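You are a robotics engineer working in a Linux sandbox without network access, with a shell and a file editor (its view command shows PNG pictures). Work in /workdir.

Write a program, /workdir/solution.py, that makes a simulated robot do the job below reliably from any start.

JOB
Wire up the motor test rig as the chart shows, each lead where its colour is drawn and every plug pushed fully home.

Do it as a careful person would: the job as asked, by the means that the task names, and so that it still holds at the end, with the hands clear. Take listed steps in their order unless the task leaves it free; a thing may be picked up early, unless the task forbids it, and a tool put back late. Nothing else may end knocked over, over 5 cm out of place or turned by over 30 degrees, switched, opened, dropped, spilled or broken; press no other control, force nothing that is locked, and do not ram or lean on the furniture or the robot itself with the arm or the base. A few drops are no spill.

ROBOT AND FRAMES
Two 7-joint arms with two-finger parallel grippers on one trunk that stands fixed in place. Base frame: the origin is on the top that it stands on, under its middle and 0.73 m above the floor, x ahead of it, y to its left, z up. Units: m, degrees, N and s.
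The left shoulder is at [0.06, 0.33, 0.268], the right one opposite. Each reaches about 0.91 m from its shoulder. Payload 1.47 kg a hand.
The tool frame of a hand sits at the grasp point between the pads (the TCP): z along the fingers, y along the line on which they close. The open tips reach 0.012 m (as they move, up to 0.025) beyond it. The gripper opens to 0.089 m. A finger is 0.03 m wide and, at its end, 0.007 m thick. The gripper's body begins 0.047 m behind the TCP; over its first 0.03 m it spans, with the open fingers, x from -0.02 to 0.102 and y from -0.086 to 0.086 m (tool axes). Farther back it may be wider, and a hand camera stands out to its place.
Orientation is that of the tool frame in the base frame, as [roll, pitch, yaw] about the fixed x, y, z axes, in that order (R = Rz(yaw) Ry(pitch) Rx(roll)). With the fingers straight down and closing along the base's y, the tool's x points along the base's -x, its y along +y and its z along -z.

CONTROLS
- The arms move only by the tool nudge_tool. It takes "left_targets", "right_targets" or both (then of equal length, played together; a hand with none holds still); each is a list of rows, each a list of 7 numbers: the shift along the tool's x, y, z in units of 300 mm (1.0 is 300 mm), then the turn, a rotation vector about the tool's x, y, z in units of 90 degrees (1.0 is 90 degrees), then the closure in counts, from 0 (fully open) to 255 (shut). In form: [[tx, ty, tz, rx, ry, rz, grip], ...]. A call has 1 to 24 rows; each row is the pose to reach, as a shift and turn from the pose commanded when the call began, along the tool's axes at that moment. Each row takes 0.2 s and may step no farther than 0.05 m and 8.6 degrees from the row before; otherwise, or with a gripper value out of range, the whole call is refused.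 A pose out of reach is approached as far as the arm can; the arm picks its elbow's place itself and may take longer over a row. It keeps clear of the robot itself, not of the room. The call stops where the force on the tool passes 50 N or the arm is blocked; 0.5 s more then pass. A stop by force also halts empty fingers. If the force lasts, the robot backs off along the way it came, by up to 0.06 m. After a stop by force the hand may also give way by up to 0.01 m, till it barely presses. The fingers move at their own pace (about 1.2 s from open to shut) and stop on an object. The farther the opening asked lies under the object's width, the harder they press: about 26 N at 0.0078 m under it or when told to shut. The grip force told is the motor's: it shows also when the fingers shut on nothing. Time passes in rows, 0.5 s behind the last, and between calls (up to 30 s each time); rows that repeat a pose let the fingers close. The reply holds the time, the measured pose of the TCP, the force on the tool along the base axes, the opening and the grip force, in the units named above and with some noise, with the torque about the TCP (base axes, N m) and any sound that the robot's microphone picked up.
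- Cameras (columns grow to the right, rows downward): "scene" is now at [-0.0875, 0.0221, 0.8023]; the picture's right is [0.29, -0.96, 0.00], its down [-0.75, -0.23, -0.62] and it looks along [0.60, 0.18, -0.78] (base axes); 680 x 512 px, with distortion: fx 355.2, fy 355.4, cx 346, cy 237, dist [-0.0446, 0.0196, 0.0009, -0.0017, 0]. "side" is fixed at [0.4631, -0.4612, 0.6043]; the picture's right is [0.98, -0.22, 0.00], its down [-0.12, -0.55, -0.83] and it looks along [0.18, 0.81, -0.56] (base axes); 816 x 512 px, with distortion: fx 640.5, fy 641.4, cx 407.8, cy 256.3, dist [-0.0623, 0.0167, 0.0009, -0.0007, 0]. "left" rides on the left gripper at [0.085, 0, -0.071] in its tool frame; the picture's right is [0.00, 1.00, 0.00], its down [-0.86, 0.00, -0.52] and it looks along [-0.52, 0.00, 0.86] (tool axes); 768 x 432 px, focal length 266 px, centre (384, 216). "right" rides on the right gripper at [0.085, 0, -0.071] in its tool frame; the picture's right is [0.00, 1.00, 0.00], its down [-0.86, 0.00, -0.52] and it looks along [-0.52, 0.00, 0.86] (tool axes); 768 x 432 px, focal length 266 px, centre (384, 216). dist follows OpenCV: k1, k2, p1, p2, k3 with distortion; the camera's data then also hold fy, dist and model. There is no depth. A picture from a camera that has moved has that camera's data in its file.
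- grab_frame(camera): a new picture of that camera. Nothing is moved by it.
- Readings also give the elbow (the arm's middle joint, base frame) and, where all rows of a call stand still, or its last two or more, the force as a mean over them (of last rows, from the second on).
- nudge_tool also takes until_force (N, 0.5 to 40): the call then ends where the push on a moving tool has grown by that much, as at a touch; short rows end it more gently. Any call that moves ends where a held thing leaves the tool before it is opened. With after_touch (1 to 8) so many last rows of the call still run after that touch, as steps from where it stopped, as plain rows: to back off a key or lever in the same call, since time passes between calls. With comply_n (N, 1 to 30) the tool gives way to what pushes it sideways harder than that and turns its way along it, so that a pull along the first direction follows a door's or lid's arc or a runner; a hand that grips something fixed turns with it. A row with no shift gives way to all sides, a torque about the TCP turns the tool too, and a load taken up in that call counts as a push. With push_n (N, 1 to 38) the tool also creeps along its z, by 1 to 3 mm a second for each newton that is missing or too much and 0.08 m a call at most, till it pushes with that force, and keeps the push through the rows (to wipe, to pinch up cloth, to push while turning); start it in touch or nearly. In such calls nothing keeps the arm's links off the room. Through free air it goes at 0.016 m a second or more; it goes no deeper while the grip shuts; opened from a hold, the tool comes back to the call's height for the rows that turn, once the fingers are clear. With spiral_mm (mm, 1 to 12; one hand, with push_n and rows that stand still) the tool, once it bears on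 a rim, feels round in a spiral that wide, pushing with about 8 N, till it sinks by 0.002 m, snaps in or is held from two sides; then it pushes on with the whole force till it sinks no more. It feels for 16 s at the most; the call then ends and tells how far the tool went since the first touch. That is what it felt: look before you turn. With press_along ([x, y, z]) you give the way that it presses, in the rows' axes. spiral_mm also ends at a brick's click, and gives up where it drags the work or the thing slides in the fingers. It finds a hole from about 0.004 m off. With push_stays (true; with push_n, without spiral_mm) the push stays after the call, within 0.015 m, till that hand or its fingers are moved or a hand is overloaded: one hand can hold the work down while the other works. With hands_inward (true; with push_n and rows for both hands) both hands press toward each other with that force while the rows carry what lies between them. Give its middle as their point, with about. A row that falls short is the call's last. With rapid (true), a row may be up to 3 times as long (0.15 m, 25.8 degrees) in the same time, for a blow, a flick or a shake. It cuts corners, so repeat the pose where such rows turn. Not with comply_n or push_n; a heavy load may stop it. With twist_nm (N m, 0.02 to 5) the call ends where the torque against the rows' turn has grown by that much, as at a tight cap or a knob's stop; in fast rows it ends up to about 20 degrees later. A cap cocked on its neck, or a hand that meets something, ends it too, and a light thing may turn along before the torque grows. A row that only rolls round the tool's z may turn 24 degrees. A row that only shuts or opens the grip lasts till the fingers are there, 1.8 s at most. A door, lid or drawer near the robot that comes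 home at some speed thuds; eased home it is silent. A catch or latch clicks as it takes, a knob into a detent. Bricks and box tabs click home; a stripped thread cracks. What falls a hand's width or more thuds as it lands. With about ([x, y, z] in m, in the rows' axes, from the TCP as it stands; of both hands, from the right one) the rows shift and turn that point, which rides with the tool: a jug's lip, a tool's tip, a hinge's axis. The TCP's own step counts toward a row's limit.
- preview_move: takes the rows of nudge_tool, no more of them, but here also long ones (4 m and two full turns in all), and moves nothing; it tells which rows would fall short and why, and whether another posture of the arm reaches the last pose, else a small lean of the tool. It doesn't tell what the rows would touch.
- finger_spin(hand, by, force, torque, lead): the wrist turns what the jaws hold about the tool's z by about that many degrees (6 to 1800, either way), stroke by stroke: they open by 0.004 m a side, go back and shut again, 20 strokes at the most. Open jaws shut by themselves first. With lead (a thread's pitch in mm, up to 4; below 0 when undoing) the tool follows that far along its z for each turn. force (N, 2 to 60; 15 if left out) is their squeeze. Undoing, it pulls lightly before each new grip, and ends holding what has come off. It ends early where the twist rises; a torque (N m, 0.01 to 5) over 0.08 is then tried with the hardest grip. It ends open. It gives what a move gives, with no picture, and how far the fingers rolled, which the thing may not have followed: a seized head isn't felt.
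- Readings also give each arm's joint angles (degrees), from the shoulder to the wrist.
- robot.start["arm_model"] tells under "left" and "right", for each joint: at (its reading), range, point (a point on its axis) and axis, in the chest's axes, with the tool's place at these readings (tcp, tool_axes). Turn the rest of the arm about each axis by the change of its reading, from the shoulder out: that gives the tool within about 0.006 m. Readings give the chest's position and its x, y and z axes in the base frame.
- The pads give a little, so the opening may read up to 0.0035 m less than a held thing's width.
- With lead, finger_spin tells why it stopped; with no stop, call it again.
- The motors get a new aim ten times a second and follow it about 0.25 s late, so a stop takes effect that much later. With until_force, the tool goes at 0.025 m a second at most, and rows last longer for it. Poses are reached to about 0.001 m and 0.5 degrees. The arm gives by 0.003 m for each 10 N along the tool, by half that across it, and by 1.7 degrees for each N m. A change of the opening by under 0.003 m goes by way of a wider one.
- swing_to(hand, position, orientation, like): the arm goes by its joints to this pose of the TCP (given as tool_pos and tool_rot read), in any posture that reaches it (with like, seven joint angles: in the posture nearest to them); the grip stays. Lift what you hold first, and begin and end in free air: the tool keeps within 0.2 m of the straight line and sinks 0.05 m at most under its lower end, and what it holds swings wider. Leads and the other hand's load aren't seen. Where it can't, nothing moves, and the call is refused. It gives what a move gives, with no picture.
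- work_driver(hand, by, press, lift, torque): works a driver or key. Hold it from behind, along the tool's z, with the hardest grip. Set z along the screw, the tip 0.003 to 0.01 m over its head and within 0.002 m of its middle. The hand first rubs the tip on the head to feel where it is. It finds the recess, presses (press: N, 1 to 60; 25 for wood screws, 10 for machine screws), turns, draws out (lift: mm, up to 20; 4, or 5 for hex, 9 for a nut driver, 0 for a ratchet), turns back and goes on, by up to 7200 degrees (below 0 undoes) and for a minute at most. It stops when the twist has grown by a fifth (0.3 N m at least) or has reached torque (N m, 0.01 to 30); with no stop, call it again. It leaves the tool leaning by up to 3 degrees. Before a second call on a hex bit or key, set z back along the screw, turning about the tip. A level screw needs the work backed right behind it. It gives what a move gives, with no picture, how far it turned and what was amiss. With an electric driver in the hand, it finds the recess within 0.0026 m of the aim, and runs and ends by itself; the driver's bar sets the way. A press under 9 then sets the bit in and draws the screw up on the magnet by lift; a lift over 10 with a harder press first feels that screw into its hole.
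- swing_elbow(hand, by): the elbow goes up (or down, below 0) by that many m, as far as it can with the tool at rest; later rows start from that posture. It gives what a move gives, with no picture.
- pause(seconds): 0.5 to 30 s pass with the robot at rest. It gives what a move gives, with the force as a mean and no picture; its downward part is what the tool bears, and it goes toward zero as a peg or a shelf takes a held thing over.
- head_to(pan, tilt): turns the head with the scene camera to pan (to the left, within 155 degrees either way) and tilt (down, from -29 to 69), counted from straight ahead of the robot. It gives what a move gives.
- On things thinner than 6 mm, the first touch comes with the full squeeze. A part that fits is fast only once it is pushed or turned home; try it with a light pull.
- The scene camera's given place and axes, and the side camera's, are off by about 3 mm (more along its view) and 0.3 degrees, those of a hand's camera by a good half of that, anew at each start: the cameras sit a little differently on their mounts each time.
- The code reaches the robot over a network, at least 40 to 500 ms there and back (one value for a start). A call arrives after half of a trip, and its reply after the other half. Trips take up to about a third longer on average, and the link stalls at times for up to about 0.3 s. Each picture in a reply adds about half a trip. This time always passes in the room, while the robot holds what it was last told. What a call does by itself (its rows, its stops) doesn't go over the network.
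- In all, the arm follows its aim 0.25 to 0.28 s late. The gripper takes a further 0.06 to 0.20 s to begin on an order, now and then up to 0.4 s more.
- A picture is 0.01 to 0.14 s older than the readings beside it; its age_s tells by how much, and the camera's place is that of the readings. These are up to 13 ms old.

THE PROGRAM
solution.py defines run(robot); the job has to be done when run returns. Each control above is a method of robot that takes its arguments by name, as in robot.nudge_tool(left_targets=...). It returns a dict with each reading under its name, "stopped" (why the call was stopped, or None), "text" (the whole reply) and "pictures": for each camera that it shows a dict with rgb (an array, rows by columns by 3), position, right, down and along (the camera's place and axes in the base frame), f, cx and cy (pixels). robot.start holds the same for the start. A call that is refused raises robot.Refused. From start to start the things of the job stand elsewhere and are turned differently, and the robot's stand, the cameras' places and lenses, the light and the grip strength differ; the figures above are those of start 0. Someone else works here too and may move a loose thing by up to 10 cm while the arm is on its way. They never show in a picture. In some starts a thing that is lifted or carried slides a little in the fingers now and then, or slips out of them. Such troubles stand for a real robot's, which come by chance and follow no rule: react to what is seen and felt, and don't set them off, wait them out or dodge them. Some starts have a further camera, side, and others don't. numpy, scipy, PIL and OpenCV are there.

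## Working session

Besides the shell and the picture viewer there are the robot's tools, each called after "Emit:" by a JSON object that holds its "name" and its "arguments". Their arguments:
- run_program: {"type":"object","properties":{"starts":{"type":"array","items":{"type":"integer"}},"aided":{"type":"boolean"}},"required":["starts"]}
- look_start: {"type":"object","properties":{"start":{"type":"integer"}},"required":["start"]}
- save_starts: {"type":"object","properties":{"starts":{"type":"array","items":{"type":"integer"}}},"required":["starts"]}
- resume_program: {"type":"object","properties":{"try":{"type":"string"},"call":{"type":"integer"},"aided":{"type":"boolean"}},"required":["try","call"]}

Start 0 reads:
time: 0.0
left_tool_pos: [0.3747, 0.349, 0.3213]
left_tool_rot: [-180.0, 0.0, -180.0]
left_wrist_force: [-0.1, -0.1, -0.1]
left_wrist_torque: [0.03, 0.05, 0.01]
left_opening: 0.0887
left_gripper_force: 0.1
left_joint angles: [-52.1, -41.3, 33.9, 129.8, 21.7, 86.5, 153.4]
left_elbow: [-0.0158, 0.1822, 0.5172]
right_tool_pos: [0.4627, 0.0097, 0.3399]
right_tool_rot: [-180.0, 0.0, -180.0]
right_wrist_force: [0.7, 0.0, -0.4]
right_wrist_torque: [-0.03, -0.02, 0.01]
right_opening: 0.0887
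right_gripper_force: 0.1
right_joint angles: [29.0, 10.1, 12.7, 86.5, -2.2, 83.7, -138.3]
right_elbow: [0.143, -0.2725, 0.5487]
chest position: [-0.0, 0.0002, 0.2681]
chest axes: [[1.0, 0.0, 0.0], [0.0, 1.0, 0.0], [0.0, 0.0, 1.0]]
head pan, tilt: [17.0, 51.3]
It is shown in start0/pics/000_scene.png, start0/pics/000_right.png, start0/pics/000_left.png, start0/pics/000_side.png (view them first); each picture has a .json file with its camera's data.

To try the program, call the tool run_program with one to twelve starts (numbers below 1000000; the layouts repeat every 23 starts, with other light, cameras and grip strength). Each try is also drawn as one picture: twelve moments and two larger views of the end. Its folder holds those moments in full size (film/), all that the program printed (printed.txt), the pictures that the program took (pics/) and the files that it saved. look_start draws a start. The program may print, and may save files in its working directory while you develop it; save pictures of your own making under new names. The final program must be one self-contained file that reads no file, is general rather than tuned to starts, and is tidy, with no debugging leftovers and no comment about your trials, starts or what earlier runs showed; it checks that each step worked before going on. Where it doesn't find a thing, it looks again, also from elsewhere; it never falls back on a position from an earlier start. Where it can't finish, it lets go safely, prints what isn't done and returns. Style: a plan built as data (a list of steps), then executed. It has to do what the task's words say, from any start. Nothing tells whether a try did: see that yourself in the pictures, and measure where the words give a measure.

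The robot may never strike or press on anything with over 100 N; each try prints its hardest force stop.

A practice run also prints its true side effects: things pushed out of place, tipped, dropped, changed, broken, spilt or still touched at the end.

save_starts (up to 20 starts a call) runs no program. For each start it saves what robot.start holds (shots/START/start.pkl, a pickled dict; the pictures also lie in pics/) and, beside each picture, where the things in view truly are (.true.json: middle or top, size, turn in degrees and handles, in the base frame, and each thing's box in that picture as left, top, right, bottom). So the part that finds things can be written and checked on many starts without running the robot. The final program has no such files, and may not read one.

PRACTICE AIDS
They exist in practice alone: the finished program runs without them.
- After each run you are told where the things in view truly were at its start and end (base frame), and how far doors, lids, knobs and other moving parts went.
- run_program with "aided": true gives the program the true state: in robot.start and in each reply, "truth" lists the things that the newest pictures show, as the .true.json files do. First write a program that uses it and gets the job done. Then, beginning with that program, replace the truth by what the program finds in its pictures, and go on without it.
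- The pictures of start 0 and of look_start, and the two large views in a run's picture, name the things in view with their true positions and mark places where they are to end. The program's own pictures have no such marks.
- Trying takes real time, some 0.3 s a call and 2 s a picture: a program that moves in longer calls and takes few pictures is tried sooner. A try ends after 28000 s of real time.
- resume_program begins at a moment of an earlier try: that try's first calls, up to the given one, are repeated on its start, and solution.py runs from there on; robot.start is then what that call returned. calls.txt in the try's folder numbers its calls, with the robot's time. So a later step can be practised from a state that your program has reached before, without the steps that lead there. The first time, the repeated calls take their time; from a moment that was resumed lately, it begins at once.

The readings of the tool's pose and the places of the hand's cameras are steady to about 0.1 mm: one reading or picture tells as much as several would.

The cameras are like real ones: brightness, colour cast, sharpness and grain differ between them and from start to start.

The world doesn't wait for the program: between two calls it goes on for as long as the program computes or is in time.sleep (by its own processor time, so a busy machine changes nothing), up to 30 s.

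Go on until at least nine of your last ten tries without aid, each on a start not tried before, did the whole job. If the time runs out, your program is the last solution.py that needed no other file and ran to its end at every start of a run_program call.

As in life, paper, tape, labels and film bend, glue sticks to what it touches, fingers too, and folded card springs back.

```bash
cd /workdir; ls -laR . | head -50; cat start0/pics/*.json; nproc; free -g; python3 -c "import cv2, scipy, numpy; print(cv2.__version__, scipy.__version__, numpy.__version__)"; python3 --version
```

```text
.:
total 16
drwxr-xr-x  4 agent agent 4096 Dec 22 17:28 .
drwxr-xr-x 22 root  root  4096 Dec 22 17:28 ..
drwxr-xr-x  2 agent agent 4096 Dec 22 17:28 pics
drwxr-xr-x  3 agent agent 4096 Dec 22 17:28 start0

./pics:
total 8
drwxr-xr-x 2 agent agent 4096 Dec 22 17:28 .
drwxr-xr-x 4 agent agent 4096 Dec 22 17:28 ..

./start0:
total 12
drwxr-xr-x 3 agent agent 4096 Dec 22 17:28 .
drwxr-xr-x 4 agent agent 4096 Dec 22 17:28 ..
drwxr-xr-x 2 agent agent 4096 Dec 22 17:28 pics

./start0/pics:
total 1800
drwxr-xr-x 2 agent agent   4096 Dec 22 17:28 .
drwxr-xr-x 3 agent agent   4096 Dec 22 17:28 ..
-rw-r--r-- 1 agent agent    195 Jan  1  1970 000_left.json
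-rw-r--r-- 1 agent agent 469006 Jan  1  1970 000_left.png
-rw-r--r-- 1 agent agent    195 Jan  1  1970 000_right.json
-rw-r--r-- 1 agent agent 429405 Jan  1  1970 000_right.png
-rw-r--r-- 1 agent agent    278 Jan  1  1970 000_scene.json
-rw-r--r-- 1 agent agent 415051 Jan  1  1970 000_scene.png
-rw-r--r-- 1 agent agent    278 Jan  1  1970 000_side.json
-rw-r--r-- 1 agent agent 499485 Jan  1  1970 000_side.png
{"position": [0.2898, 0.3486, 0.392], "right": [-0.0001, 1.0, -0.0012], "down": [0.8554, 0.0007, 0.5179], "along": [0.5179, -0.001, -0.8554], "f": 265.5, "cx": 384.0, "cy": 216.0, "age_s": 0.026}{"position": [0.3773, 0.0097, 0.4101], "right": [0.0001, 1.0, -0.0006], "down": [0.8557, 0.0003, 0.5175], "along": [0.5175, -0.0005, -0.8557], "f": 265.5, "cx": 384.0, "cy": 216.0, "age_s": 0.04}{"position": [-0.0875, 0.0221, 0.8023], "right": [0.2921, -0.9564, 0.0], "down": [-0.7469, -0.2281, -0.6246], "along": [0.5974, 0.1825, -0.7809], "f": 355.2, "cx": 346.0, "cy": 237.0, "fy": 355.4, "dist": [-0.0446, 0.0196, 0.0009, -0.0017, 0], "model": "radial", "age_s": 0.042}{"position": [0.4631, -0.4612, 0.6043], "right": [0.9765, -0.2157, 0.0], "down": [-0.1208, -0.5466, -0.8286], "along": [0.1788, 0.8091, -0.5598], "f": 640.5, "cx": 407.8, "cy": 256.3, "fy": 641.4, "dist": [-0.0623, 0.0167, 0.0009, -0.0007, 0], "model": "radial", "age_s": 0.058}2
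               total        used        free      shared  buff/cache   available
Mem:               3           0           3           0           0           3
Swap:              0           0           0
4.12.0 1.16.1 2.3.5
Python 3.13.15
```

View /workdir/start0/pics/000_scene.png

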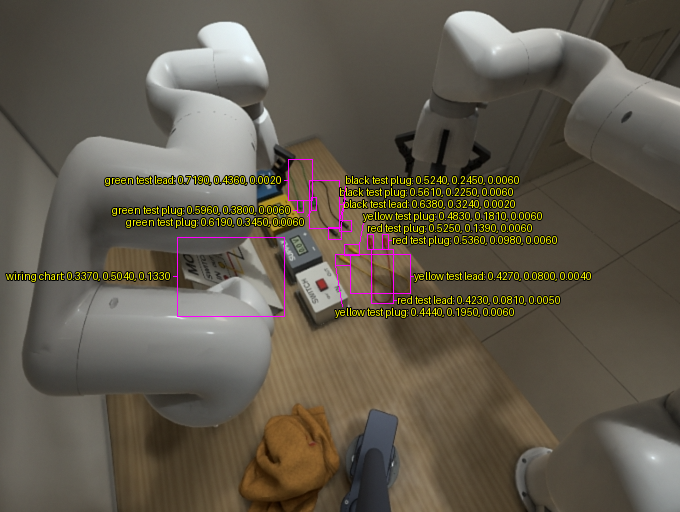

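View /workdir/start0/pics/000_right.png

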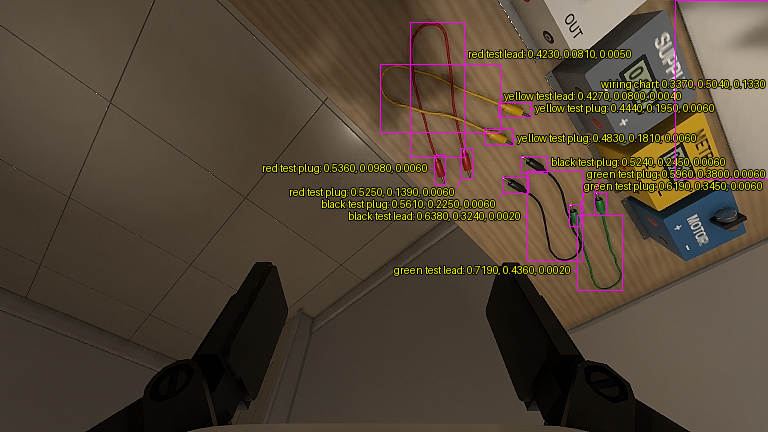

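View /workdir/start0/pics/000_left.png

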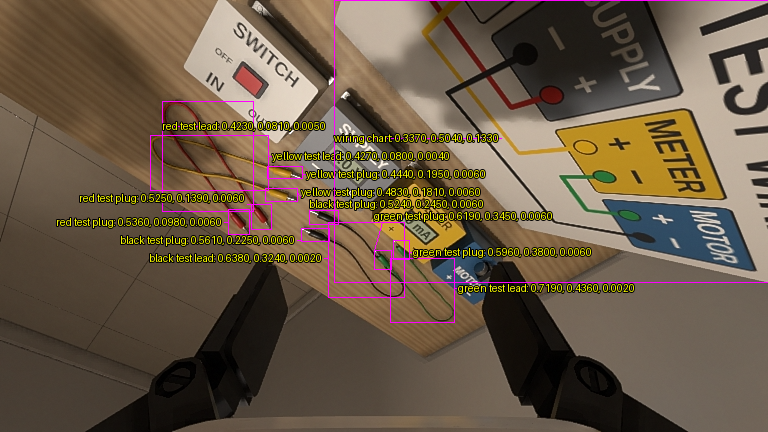

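View /workdir/start0/pics/000_side.png

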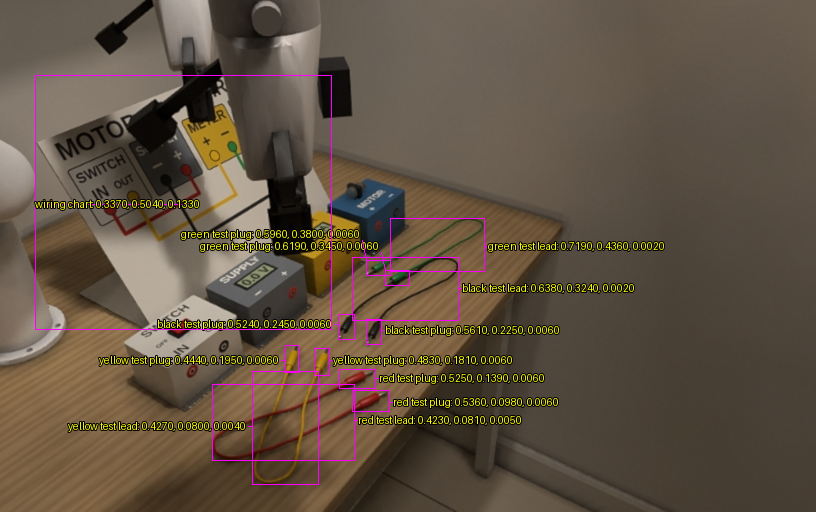

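Emit:
{"name": "save_starts", "arguments": {"starts": [0,1,2,3,4,5,6,7,8,9,10,11]}}

```text
shots/0: start.pkl, pics/000_scene.true.json, pics/000_right.true.json, pics/000_left.true.json, pics/000_side.true.json
shots/1: start.pkl, pics/000_scene.true.json, pics/000_right.true.json, pics/000_left.true.json, pics/000_side.true.json
shots/2: start.pkl, pics/000_scene.true.json, pics/000_right.true.json, pics/000_left.true.json, pics/000_side.true.json
shots/3: start.pkl, pics/000_scene.true.json, pics/000_right.true.json, pics/000_left.true.json, pics/000_side.true.json
shots/4: start.pkl, pics/000_scene.true.json, pics/000_right.true.json, pics/000_left.true.json, pics/000_side.true.json
shots/5: start.pkl, pics/000_scene.true.json, pics/000_right.true.json, pics/000_left.true.json, pics/000_side.true.json
shots/6: start.pkl, pics/000_scene.true.json, pics/000_right.true.json, pics/000_left.true.json, pics/000_side.true.json
shots/7: start.pkl, pics/000_scene.true.json, pics/000_right.true.json, pics/000_left.true.json, pics/000_side.true.json
shots/8: start.pkl, pics/000_scene.true.json, pics/000_right.true.json, pics/000_left.true.json, pics/000_side.true.json
shots/9: start.pkl, pics/000_scene.true.json, pics/000_right.true.json, pics/000_left.true.json, pics/000_side.true.json
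shots/10: start.pkl, pics/000_scene.true.json, pics/000_right.true.json, pics/000_left.true.json, pics/000_side.true.json
shots/11: start.pkl, pics/000_scene.true.json, pics/000_right.true.json, pics/000_left.true.json, pics/000_side.true.json
```

Emit:
{"name": "look_start", "arguments": {"start": 1}}

```text
time: 0.0
left_tool_pos: [0.2968, 0.3908, 0.2728]
left_tool_rot: [-180.0, 0.0, 180.0]
left_wrist_force: [0.5, 0.9, 0.7]
left_wrist_torque: [0.01, 0.01, -0.02]
left_opening: 0.0889
left_gripper_force: 0.1
left_joint angles: [-57.8, -56.9, 28.9, 146.6, 23.9, 87.1, 137.6]
left_elbow: [-0.0346, 0.1289, 0.465]
right_tool_pos: [0.463, -0.0053, 0.3002]
right_tool_rot: [-180.0, 0.0, -180.0]
right_wrist_force: [0.4, 0.2, 0.9]
right_wrist_torque: [0.0, 0.01, -0.01]
right_opening: 0.089
right_gripper_force: 0.0
right_joint angles: [26.7, 7.7, 13.2, 96.0, -1.8, 76.5, -139.8]
right_elbow: [0.1359, -0.2788, 0.5537]
chest position: [0.0, 0.0, 0.2678]
chest axes: [[1.0, 0.0, 0.0], [0.0, 1.0, 0.0], [0.0, 0.0, 1.0]]
head pan, tilt: [15.4, 52.7]
pictures: runs/002_start1/pics/000_scene.png, runs/002_start1/pics/000_right.png, runs/002_start1/pics/000_left.png, runs/002_start1/pics/000_side.png
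```

Emit:
{"name": "save_starts", "arguments": {"starts": [12,13,14,15,16,17,18,19,20,21,22]}}

```text
shots/12: start.pkl, pics/000_scene.true.json, pics/000_right.true.json, pics/000_left.true.json, pics/000_side.true.json
shots/13: start.pkl, pics/000_scene.true.json, pics/000_right.true.json, pics/000_left.true.json, pics/000_side.true.json
shots/14: start.pkl, pics/000_scene.true.json, pics/000_right.true.json, pics/000_left.true.json, pics/000_side.true.json
shots/15: start.pkl, pics/000_scene.true.json, pics/000_right.true.json, pics/000_left.true.json, pics/000_side.true.json
shots/16: start.pkl, pics/000_scene.true.json, pics/000_right.true.json, pics/000_left.true.json, pics/000_side.true.json
shots/17: start.pkl, pics/000_scene.true.json, pics/000_right.true.json, pics/000_left.true.json, pics/000_side.true.json
shots/18: start.pkl, pics/000_scene.true.json, pics/000_right.true.json, pics/000_left.true.json, pics/000_side.true.json
shots/19: start.pkl, pics/000_scene.true.json, pics/000_right.true.json, pics/000_left.true.json, pics/000_side.true.json
shots/20: start.pkl, pics/000_scene.true.json, pics/000_right.true.json, pics/000_left.true.json, pics/000_side.true.json
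shots/21: start.pkl, pics/000_scene.true.json, pics/000_right.true.json, pics/000_left.true.json, pics/000_side.true.json
shots/22: start.pkl, pics/000_scene.true.json, pics/000_right.true.json, pics/000_left.true.json, pics/000_side.true.json
```

```bash
cd /workdir; ls shots/0 shots/0/pics; cat shots/0/pics/000_side.true.json; echo; python3 -c "
import pickle
s=pickle.load(open('shots/0/start.pkl','rb'))
for k,v in s.items():
    if k=='pictures':
        for c,p in v.items(): print(c,{kk:(vv if kk!='rgb' else vv.shape) for kk,vv in p.items()})
    else: print(k,':',v)
"
```

```text
shots/0:
pics
start.pkl

shots/0/pics:
000_left.json
000_left.png
000_left.true.json
000_right.json
000_right.png
000_right.true.json
000_scene.json
000_scene.png
000_scene.true.json
000_side.json
000_side.png
000_side.true.json
{"time_s": 0.0, "things": [{"name": "red test lead", "centre": [0.423, 0.081, 0.005], "corners": [[0.358, 0.045, 0.006], [0.513, 0.088, 0.006], [0.502, 0.13, 0.006], [0.346, 0.078, 0.006]], "top_z": 0.007, "box": [212, 384, 354, 460]}, {"name": "red test plug", "centre": [0.536, 0.098, 0.006], "size": [0.011, 0.011, 0.052], "yaw": 176.0, "tilt": 90, "foot_top_z": [0.0, 0.011], "box": [352, 390, 389, 411]}, {"name": "red test plug", "centre": [0.525, 0.139, 0.006], "size": [0.011, 0.011, 0.052], "yaw": -154.0, "tilt": 90, "foot_top_z": [0.0, 0.011], "box": [339, 369, 375, 388]}, {"name": "yellow test lead", "centre": [0.427, 0.08, 0.004], "corners": [[0.392, 0.013, 0.002], [0.421, 0.006, 0.002], [0.474, 0.159, 0.006], [0.437, 0.172, 0.006]], "top_z": 0.006, "box": [252, 371, 318, 484]}, {"name": "yellow test plug", "centre": [0.483, 0.181, 0.006], "size": [0.011, 0.011, 0.052], "yaw": 73.0, "tilt": 90, "foot_top_z": [0.0, 0.011], "box": [314, 348, 329, 375]}, {"name":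 "yellow test plug", "centre": [0.444, 0.195, 0.006], "size": [0.011, 0.011, 0.052], "yaw": -176.0, "tilt": 90, "foot_top_z": [0.0, 0.011], "box": [285, 345, 298, 372]}, {"name": "green test lead", "centre": [0.719, 0.436, 0.002], "corners": [[0.639, 0.358, 0.006], [0.806, 0.475, 0.002], [0.786, 0.501, 0.002], [0.616, 0.393, 0.006]], "top_z": 0.006, "box": [390, 218, 484, 271]}, {"name": "green test plug", "centre": [0.619, 0.345, 0.006], "size": [0.011, 0.011, 0.052], "yaw": 50.0, "tilt": 90, "foot_top_z": [0.0, 0.011], "box": [385, 270, 409, 285]}, {"name": "green test plug", "centre": [0.596, 0.38, 0.006], "size": [0.011, 0.011, 0.052], "yaw": 33.0, "tilt": 90, "foot_top_z": [0.0, 0.011], "box": [366, 260, 390, 275]}, {"name": "black test lead", "centre": [0.638, 0.324, 0.002], "corners": [[0.573, 0.246, 0.006], [0.725, 0.363, 0.002], [0.708, 0.387, 0.002], [0.536, 0.266, 0.006]], "top_z": 0.006, "box": [352, 257, 458, 320]}, {"name": "black test plug", "centre": [0.561, 0.225, 0.006], "size": [0.011, 0.011, 0.052], "yaw": 84.0, "tilt": 90, "foot_top_z": [0.0, 0.011], "box": [366, 319, 381, 344]}, {"name": "black test plug", "centre": [0.524, 0.245, 0.006], "size": [0.011, 0.011, 0.052], "yaw": 44.0, "tilt": 90, "foot_top_z": [0.0, 0.011], "box": [338, 314, 354, 339]}, {"name": "wiring chart", "centre": [0.337, 0.504, 0.133], "size": [0.42, 0.183, 0.265], "yaw": 46.0, "tilt": 0, "foot_top_z": [0.0, 0.265], "box": [35, 75, 331, 329]}]}
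stopped : None
text : time: 0.0
left_tool_pos: [0.3747, 0.349, 0.3213]
left_tool_rot: [-180.0, 0.0, -180.0]
left_wrist_force: [-0.1, -0.1, -0.1]
left_wrist_torque: [0.03, 0.05, 0.01]
left_opening: 0.0887
left_gripper_force: 0.1
left_joint angles: [-52.1, -41.3, 33.9, 129.8, 21.7, 86.5, 153.4]
left_elbow: [-0.0158, 0.1822, 0.5172]
right_tool_pos: [0.4627, 0.0097, 0.3399]
right_tool_rot: [-180.0, 0.0, -180.0]
right_wrist_force: [0.7, 0.0, -0.4]
right_wrist_torque: [-0.03, -0.02, 0.01]
right_opening: 0.0887
right_gripper_force: 0.1
right_joint angles: [29.0, 10.1, 12.7, 86.5, -2.2, 83.7, -138.3]
right_elbow: [0.143, -0.2725, 0.5487]
chest position: [-0.0, 0.0002, 0.2681]
chest axes: [[1.0, 0.0, 0.0], [0.0, 1.0, 0.0], [0.0, 0.0, 1.0]]
head pan, tilt: [17.0, 51.3]
time : 0.0
left_tool_pos : [0.3747, 0.349, 0.3213]
left_tool_rot : [-180.0, 0.0, -180.0]
left_wrist_force : [-0.1, -0.1, -0.1]
left_wrist_torque : [0.03, 0.05, 0.01]
left_opening : 0.0887
left_gripper_force : 0.1
left_joint angles : [-52.1, -41.3, 33.9, 129.8, 21.7, 86.5, 153.4]
left_elbow : [-0.0158, 0.1822, 0.5172]
right_tool_pos : [0.4627, 0.0097, 0.3399]
right_tool_rot : [-180.0, 0.0, -180.0]
right_wrist_force : [0.7, 0.0, -0.4]
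right_wrist_torque : [-0.03, -0.02, 0.01]
right_opening : 0.0887
right_gripper_force : 0.1
right_joint angles : [29.0, 10.1, 12.7, 86.5, -2.2, 83.7, -138.3]
right_elbow : [0.143, -0.2725, 0.5487]
chest position : [-0.0, 0.0002, 0.2681]
chest axes : [[1.0, 0.0, 0.0], [0.0, 1.0, 0.0], [0.0, 0.0, 1.0]]
head pan, tilt : [17.0, 51.3]
scene {'position': array([-0.0875,  0.0221,  0.8023]), 'right': array([ 0.2921, -0.9564,  0.    ]), 'down': array([-0.7469, -0.2281, -0.6246]), 'along': array([ 0.5974,  0.1825, -0.7809]), 'f': 355.2, 'cx': 346.0, 'cy': 237.0, 'fy': 355.4, 'dist': array([-0.0446,  0.0196,  0.0009, -0.0017,  0.    ]), 'model': 'radial', 'age_s': 0.042, 'rgb': (512, 680, 3)}
right {'position': array([0.3773, 0.0097, 0.4101]), 'right': array([ 1.e-04,  1.e+00, -6.e-04]), 'down': array([8.557e-01, 3.000e-04, 5.175e-01]), 'along': array([ 5.175e-01, -5.000e-04, -8.557e-01]), 'f': 265.5, 'cx': 384.0, 'cy': 216.0, 'age_s': 0.04, 'rgb': (432, 768, 3)}
left {'position': array([0.2898, 0.3486, 0.392 ]), 'right': array([-1.0e-04,  1.0e+00, -1.2e-03]), 'down': array([8.554e-01, 7.000e-04, 5.179e-01]), 'along': array([ 0.5179, -0.001 , -0.8554]), 'f': 265.5, 'cx': 384.0, 'cy': 216.0, 'age_s': 0.026, 'rgb': (432, 768, 3)}
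side {'position': array([ 0.4631, -0.4612,  0.6043]), 'right': array([ 0.9765, -0.2157,  0.    ]), 'down': array([-0.1208, -0.5466, -0.8286]), 'along': array([ 0.1788,  0.8091, -0.5598]), 'f': 640.5, 'cx': 407.8, 'cy': 256.3, 'fy': 641.4, 'dist': array([-0.0623,  0.0167,  0.0009, -0.0007,  0.    ]), 'model': 'radial', 'age_s': 0.058, 'rgb': (512, 816, 3)}
arm_model : {'left': {'at': [-52.06, -41.26, 33.93, 129.81, 21.68, 86.48, 153.38], 'range': [[-175.0, 175.0], [-116.0, 118.0], [-175.0, 175.0], [-3.0, 181.0], [-175.0, 175.0], [-95.0, 178.0], [-175.0, 175.0]], 'point': [[0.06, 0.33, 0.0], [0.06, 0.33, 0.0], [-0.0588, 0.1776, 0.2203], [-0.0156, 0.1854, 0.249], [0.3068, 0.315, 0.3001], [0.3068, 0.315, 0.3001], [0.3748, 0.349, 0.2031]], 'axis': [[0.0, 0.0, -1.0], [-0.7886, 0.6149, 0.0], [0.4055, 0.5201, -0.7517], [-0.3964, 0.8411, 0.3681], [-0.8924, -0.4472, 0.0609], [-0.4481, 0.894, -0.0007], [-0.0008, 0.0004, 1.0]], 'slides': [False, False, False, False, False, False, False], 'tcp': [0.3749, 0.3489, 0.0533], 'tool_axes': [[-1.0, -0.0001, -0.0008], [-0.0001, 1.0, -0.0004], [0.0008, -0.0004, -1.0]]}, 'right': {'at': [28.96, 10.05, 12.66, 86.5, -2.21, 83.69, -138.32], 'range': [[-175.0, 175.0], [-116.0, 118.0], [-175.0, 175.0], [-3.0, 181.0], [-175.0, 175.0], [-95.0, 178.0], [-175.0, 175.0]], 'point': [[0.06, -0.33, 0.0], [0.06, -0.33, 0.0], [0.1047, -0.3052, 0.2885], [0.1433, -0.2707, 0.2796], [0.4059, -0.0409, 0.319], [0.4059, -0.0409, 0.319], [0.4627, 0.0096, 0.222]], 'axis': [[0.0, 0.0, 1.0], [-0.4842, 0.8749, 0.0], [0.1527, 0.0845, 0.9846], [-0.6613, 0.7491, 0.0383], [0.7424, 0.6609, -0.1098], [-0.665, 0.7469, 0.0], [0.0001, 0.0, -1.0]], 'slides': [False, False, False, False, False, False, False], 'tcp': [0.4627, 0.0096, 0.0722], 'tool_axes': [[-1.0, 0.0, -0.0001], [0.0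, 1.0, 0.0], [0.0001, 0.0, -1.0]]}}
```

View /workdir/runs/002_start1/pics/000_side.png

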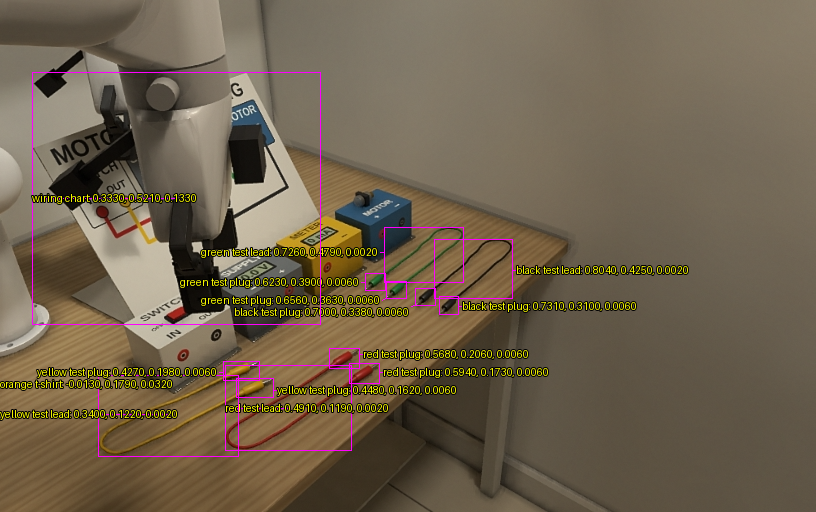

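```bash
cd /workdir; mkdir -p dev view; cat > dev/sheet.py <<'E'
import pickle,cv2,numpy as np,sys
def load(i): return pickle.load(open(f'/workdir/shots/{i}/start.pkl','rb'))
for cam in ['side','left','scene']:
  for k,rng in enumerate([range(0,6),range(6,12),range(12,18),range(18,23)]):
    ims=[]
    for i in rng:
        s=load(i)
        if cam in s['pictures']:
            im=s['pictures'][cam]['rgb'][:,:,::-1].copy()
        else: im=np.zeros((512,816,3),np.uint8)
        im=cv2.resize(im,(768,480)) if cam!='left' else im
        cv2.putText(im,str(i),(5,25),0,0.9,(0,255,255),2)
        ims.append(im)
    while len(ims)<6: ims.append(ims[0]*0)
    cv2.imwrite(f'/workdir/view/sheet_{cam}_{k}.jpg',np.vstack([np.hstack(ims[j:j+2]) for j in (0,2,4)]),[1,90])
for i in range(23):
    s=load(i); print(i,list(s['pictures']),s['left_tool_pos'],s['right_tool_pos'],s['head pan, tilt'],s['chest position'],[p['rgb'].shape[:2] for p in s['pictures'].values()], s['pictures']['left']['f'])
E
python3 dev/sheet.py
```

```text
0 ['scene', 'right', 'left', 'side'] [0.3747, 0.349, 0.3213] [0.4627, 0.0097, 0.3399] [17.0, 51.3] [-0.0, 0.0002, 0.2681] [(512, 680), (432, 768), (432, 768), (512, 816)] 265.5
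1 ['scene', 'right', 'left', 'side'] [0.2968, 0.3908, 0.2728] [0.463, -0.0053, 0.3002] [15.4, 52.7] [0.0, 0.0, 0.2678] [(512, 680), (432, 768), (432, 768), (512, 816)] 265.5
2 ['scene', 'right', 'left', 'side'] [0.3986, 0.4962, 0.2666] [0.3874, 0.0581, 0.3369] [20.5, 50.9] [-0.0001, 0.0, 0.2681] [(512, 680), (432, 768), (432, 768), (512, 816)] 265.5
3 ['scene', 'right', 'left', 'side'] [0.3863, 0.3837, 0.3299] [0.4623, -0.0179, 0.2917] [18.6, 49.4] [0.0, -0.0, 0.2681] [(512, 680), (432, 768), (432, 768), (512, 816)] 265.5
4 ['scene', 'right', 'left', 'side'] [0.4265, 0.4565, 0.2957] [0.3902, 0.0327, 0.3007] [32.3, 52.3] [-0.0002, 0.0, 0.268] [(512, 680), (432, 768), (432, 768), (512, 816)] 265.5
5 ['scene', 'right', 'left', 'side'] [0.4157, 0.4878, 0.3137] [0.4902, -0.0061, 0.295] [20.9, 52.9] [0.0002, -0.0001, 0.268] [(512, 680), (432, 768), (432, 768), (512, 816)] 265.5
6 ['scene', 'right', 'left', 'side'] [0.4546, 0.4776, 0.3278] [0.4622, 0.0253, 0.2795] [18.1, 50.9] [-0.0, -0.0, 0.2681] [(512, 680), (432, 768), (432, 768), (512, 816)] 265.5
7 ['scene', 'right', 'left', 'side'] [0.3174, 0.4468, 0.2998] [0.3892, 0.0443, 0.2863] [21.1, 49.3] [-0.0001, -0.0001, 0.268] [(512, 680), (432, 768), (432, 768), (512, 816)] 265.5
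8 ['scene', 'right', 'left', 'side'] [0.1641, 0.6045, 0.3759] [0.4629, -0.0084, 0.3016] [15.0, 49.8] [0.0001, -0.0002, 0.2681] [(512, 680), (432, 768), (432, 768), (512, 816)] 265.5
9 ['scene', 'right', 'left', 'side'] [0.4586, 0.4476, 0.3089] [0.4625, -0.0115, 0.3172] [8.2, 51.6] [-0.0001, -0.0, 0.268] [(512, 680), (432, 768), (432, 768), (512, 816)] 265.5
10 ['scene', 'right', 'left', 'side'] [0.3701, 0.3848, 0.3347] [0.5364, -0.0038, 0.2674] [18.9, 49.7] [-0.0001, -0.0001, 0.2679] [(512, 680), (432, 768), (432, 768), (512, 816)] 265.5
11 ['scene', 'right', 'left', 'side'] [0.3519, 0.4016, 0.3375] [0.3888, 0.0453, 0.3404] [12.0, 51.5] [-0.0001, -0.0, 0.268] [(512, 680), (432, 768), (432, 768), (512, 816)] 265.5
12 ['scene', 'right', 'left', 'side'] [0.4011, 0.526, 0.3155] [0.3897, 0.0383, 0.3137] [27.0, 53.5] [-0.0001, 0.0001, 0.2679] [(512, 680), (432, 768), (432, 768), (512, 816)] 265.5
13 ['scene', 'right', 'left', 'side'] [0.3408, 0.4578, 0.3406] [0.5257, 0.0039, 0.3003] [28.6, 47.5] [0.0001, -0.0001, 0.268] [(512, 680), (432, 768), (432, 768), (512, 816)] 265.5
14 ['scene', 'right', 'left', 'side'] [0.3621, 0.39, 0.3259] [0.4621, 0.0259, 0.2821] [11.5, 51.5] [0.0, -0.0001, 0.268] [(512, 680), (432, 768), (432, 768), (512, 816)] 265.5
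15 ['scene', 'right', 'left', 'side'] [0.3456, 0.4855, 0.273] [0.391, 0.0205, 0.3682] [33.3, 44.7] [0.0001, -0.0, 0.2679] [(512, 680), (432, 768), (432, 768), (512, 816)] 265.5
16 ['scene', 'right', 'left', 'side'] [0.3797, 0.4289, 0.3456] [0.3915, 0.0075, 0.3757] [12.5, 49.2] [0.0, 0.0, 0.2682] [(512, 680), (432, 768), (432, 768), (512, 816)] 265.5
17 ['scene', 'right', 'left', 'side'] [0.347, 0.3766, 0.3632] [0.4625, -0.0165, 0.2898] [14.7, 50.4] [-0.0002, 0.0, 0.268] [(512, 680), (432, 768), (432, 768), (512, 816)] 265.5
18 ['scene', 'right', 'left', 'side'] [0.418, 0.4351, 0.3452] [0.4628, 0.0027, 0.3165] [30.9, 42.2] [0.0001, 0.0, 0.268] [(512, 680), (432, 768), (432, 768), (512, 816)] 265.5
19 ['scene', 'right', 'left', 'side'] [0.3678, 0.5101, 0.269] [0.3884, 0.0489, 0.2864] [26.7, 47.9] [-0.0001, -0.0, 0.268] [(512, 680), (432, 768), (432, 768), (512, 816)] 265.5
20 ['scene', 'right', 'left', 'side'] [0.427, 0.4777, 0.3071] [0.4628, -0.0, 0.2749] [25.3, 54.0] [-0.0001, 0.0001, 0.268] [(512, 680), (432, 768), (432, 768), (512, 816)] 265.5
21 ['scene', 'right', 'left', 'side'] [0.4103, 0.4958, 0.3214] [0.4627, -0.0039, 0.3627] [27.2, 50.8] [0.0001, -0.0, 0.2678] [(512, 680), (432, 768), (432, 768), (512, 816)] 265.5
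22 ['scene', 'right', 'left', 'side'] [0.3241, 0.3934, 0.3568] [0.3897, 0.0347, 0.3382] [15.7, 49.5] [0.0001, 0.0, 0.2679] [(512, 680), (432, 768), (432, 768), (512, 816)] 265.5
```

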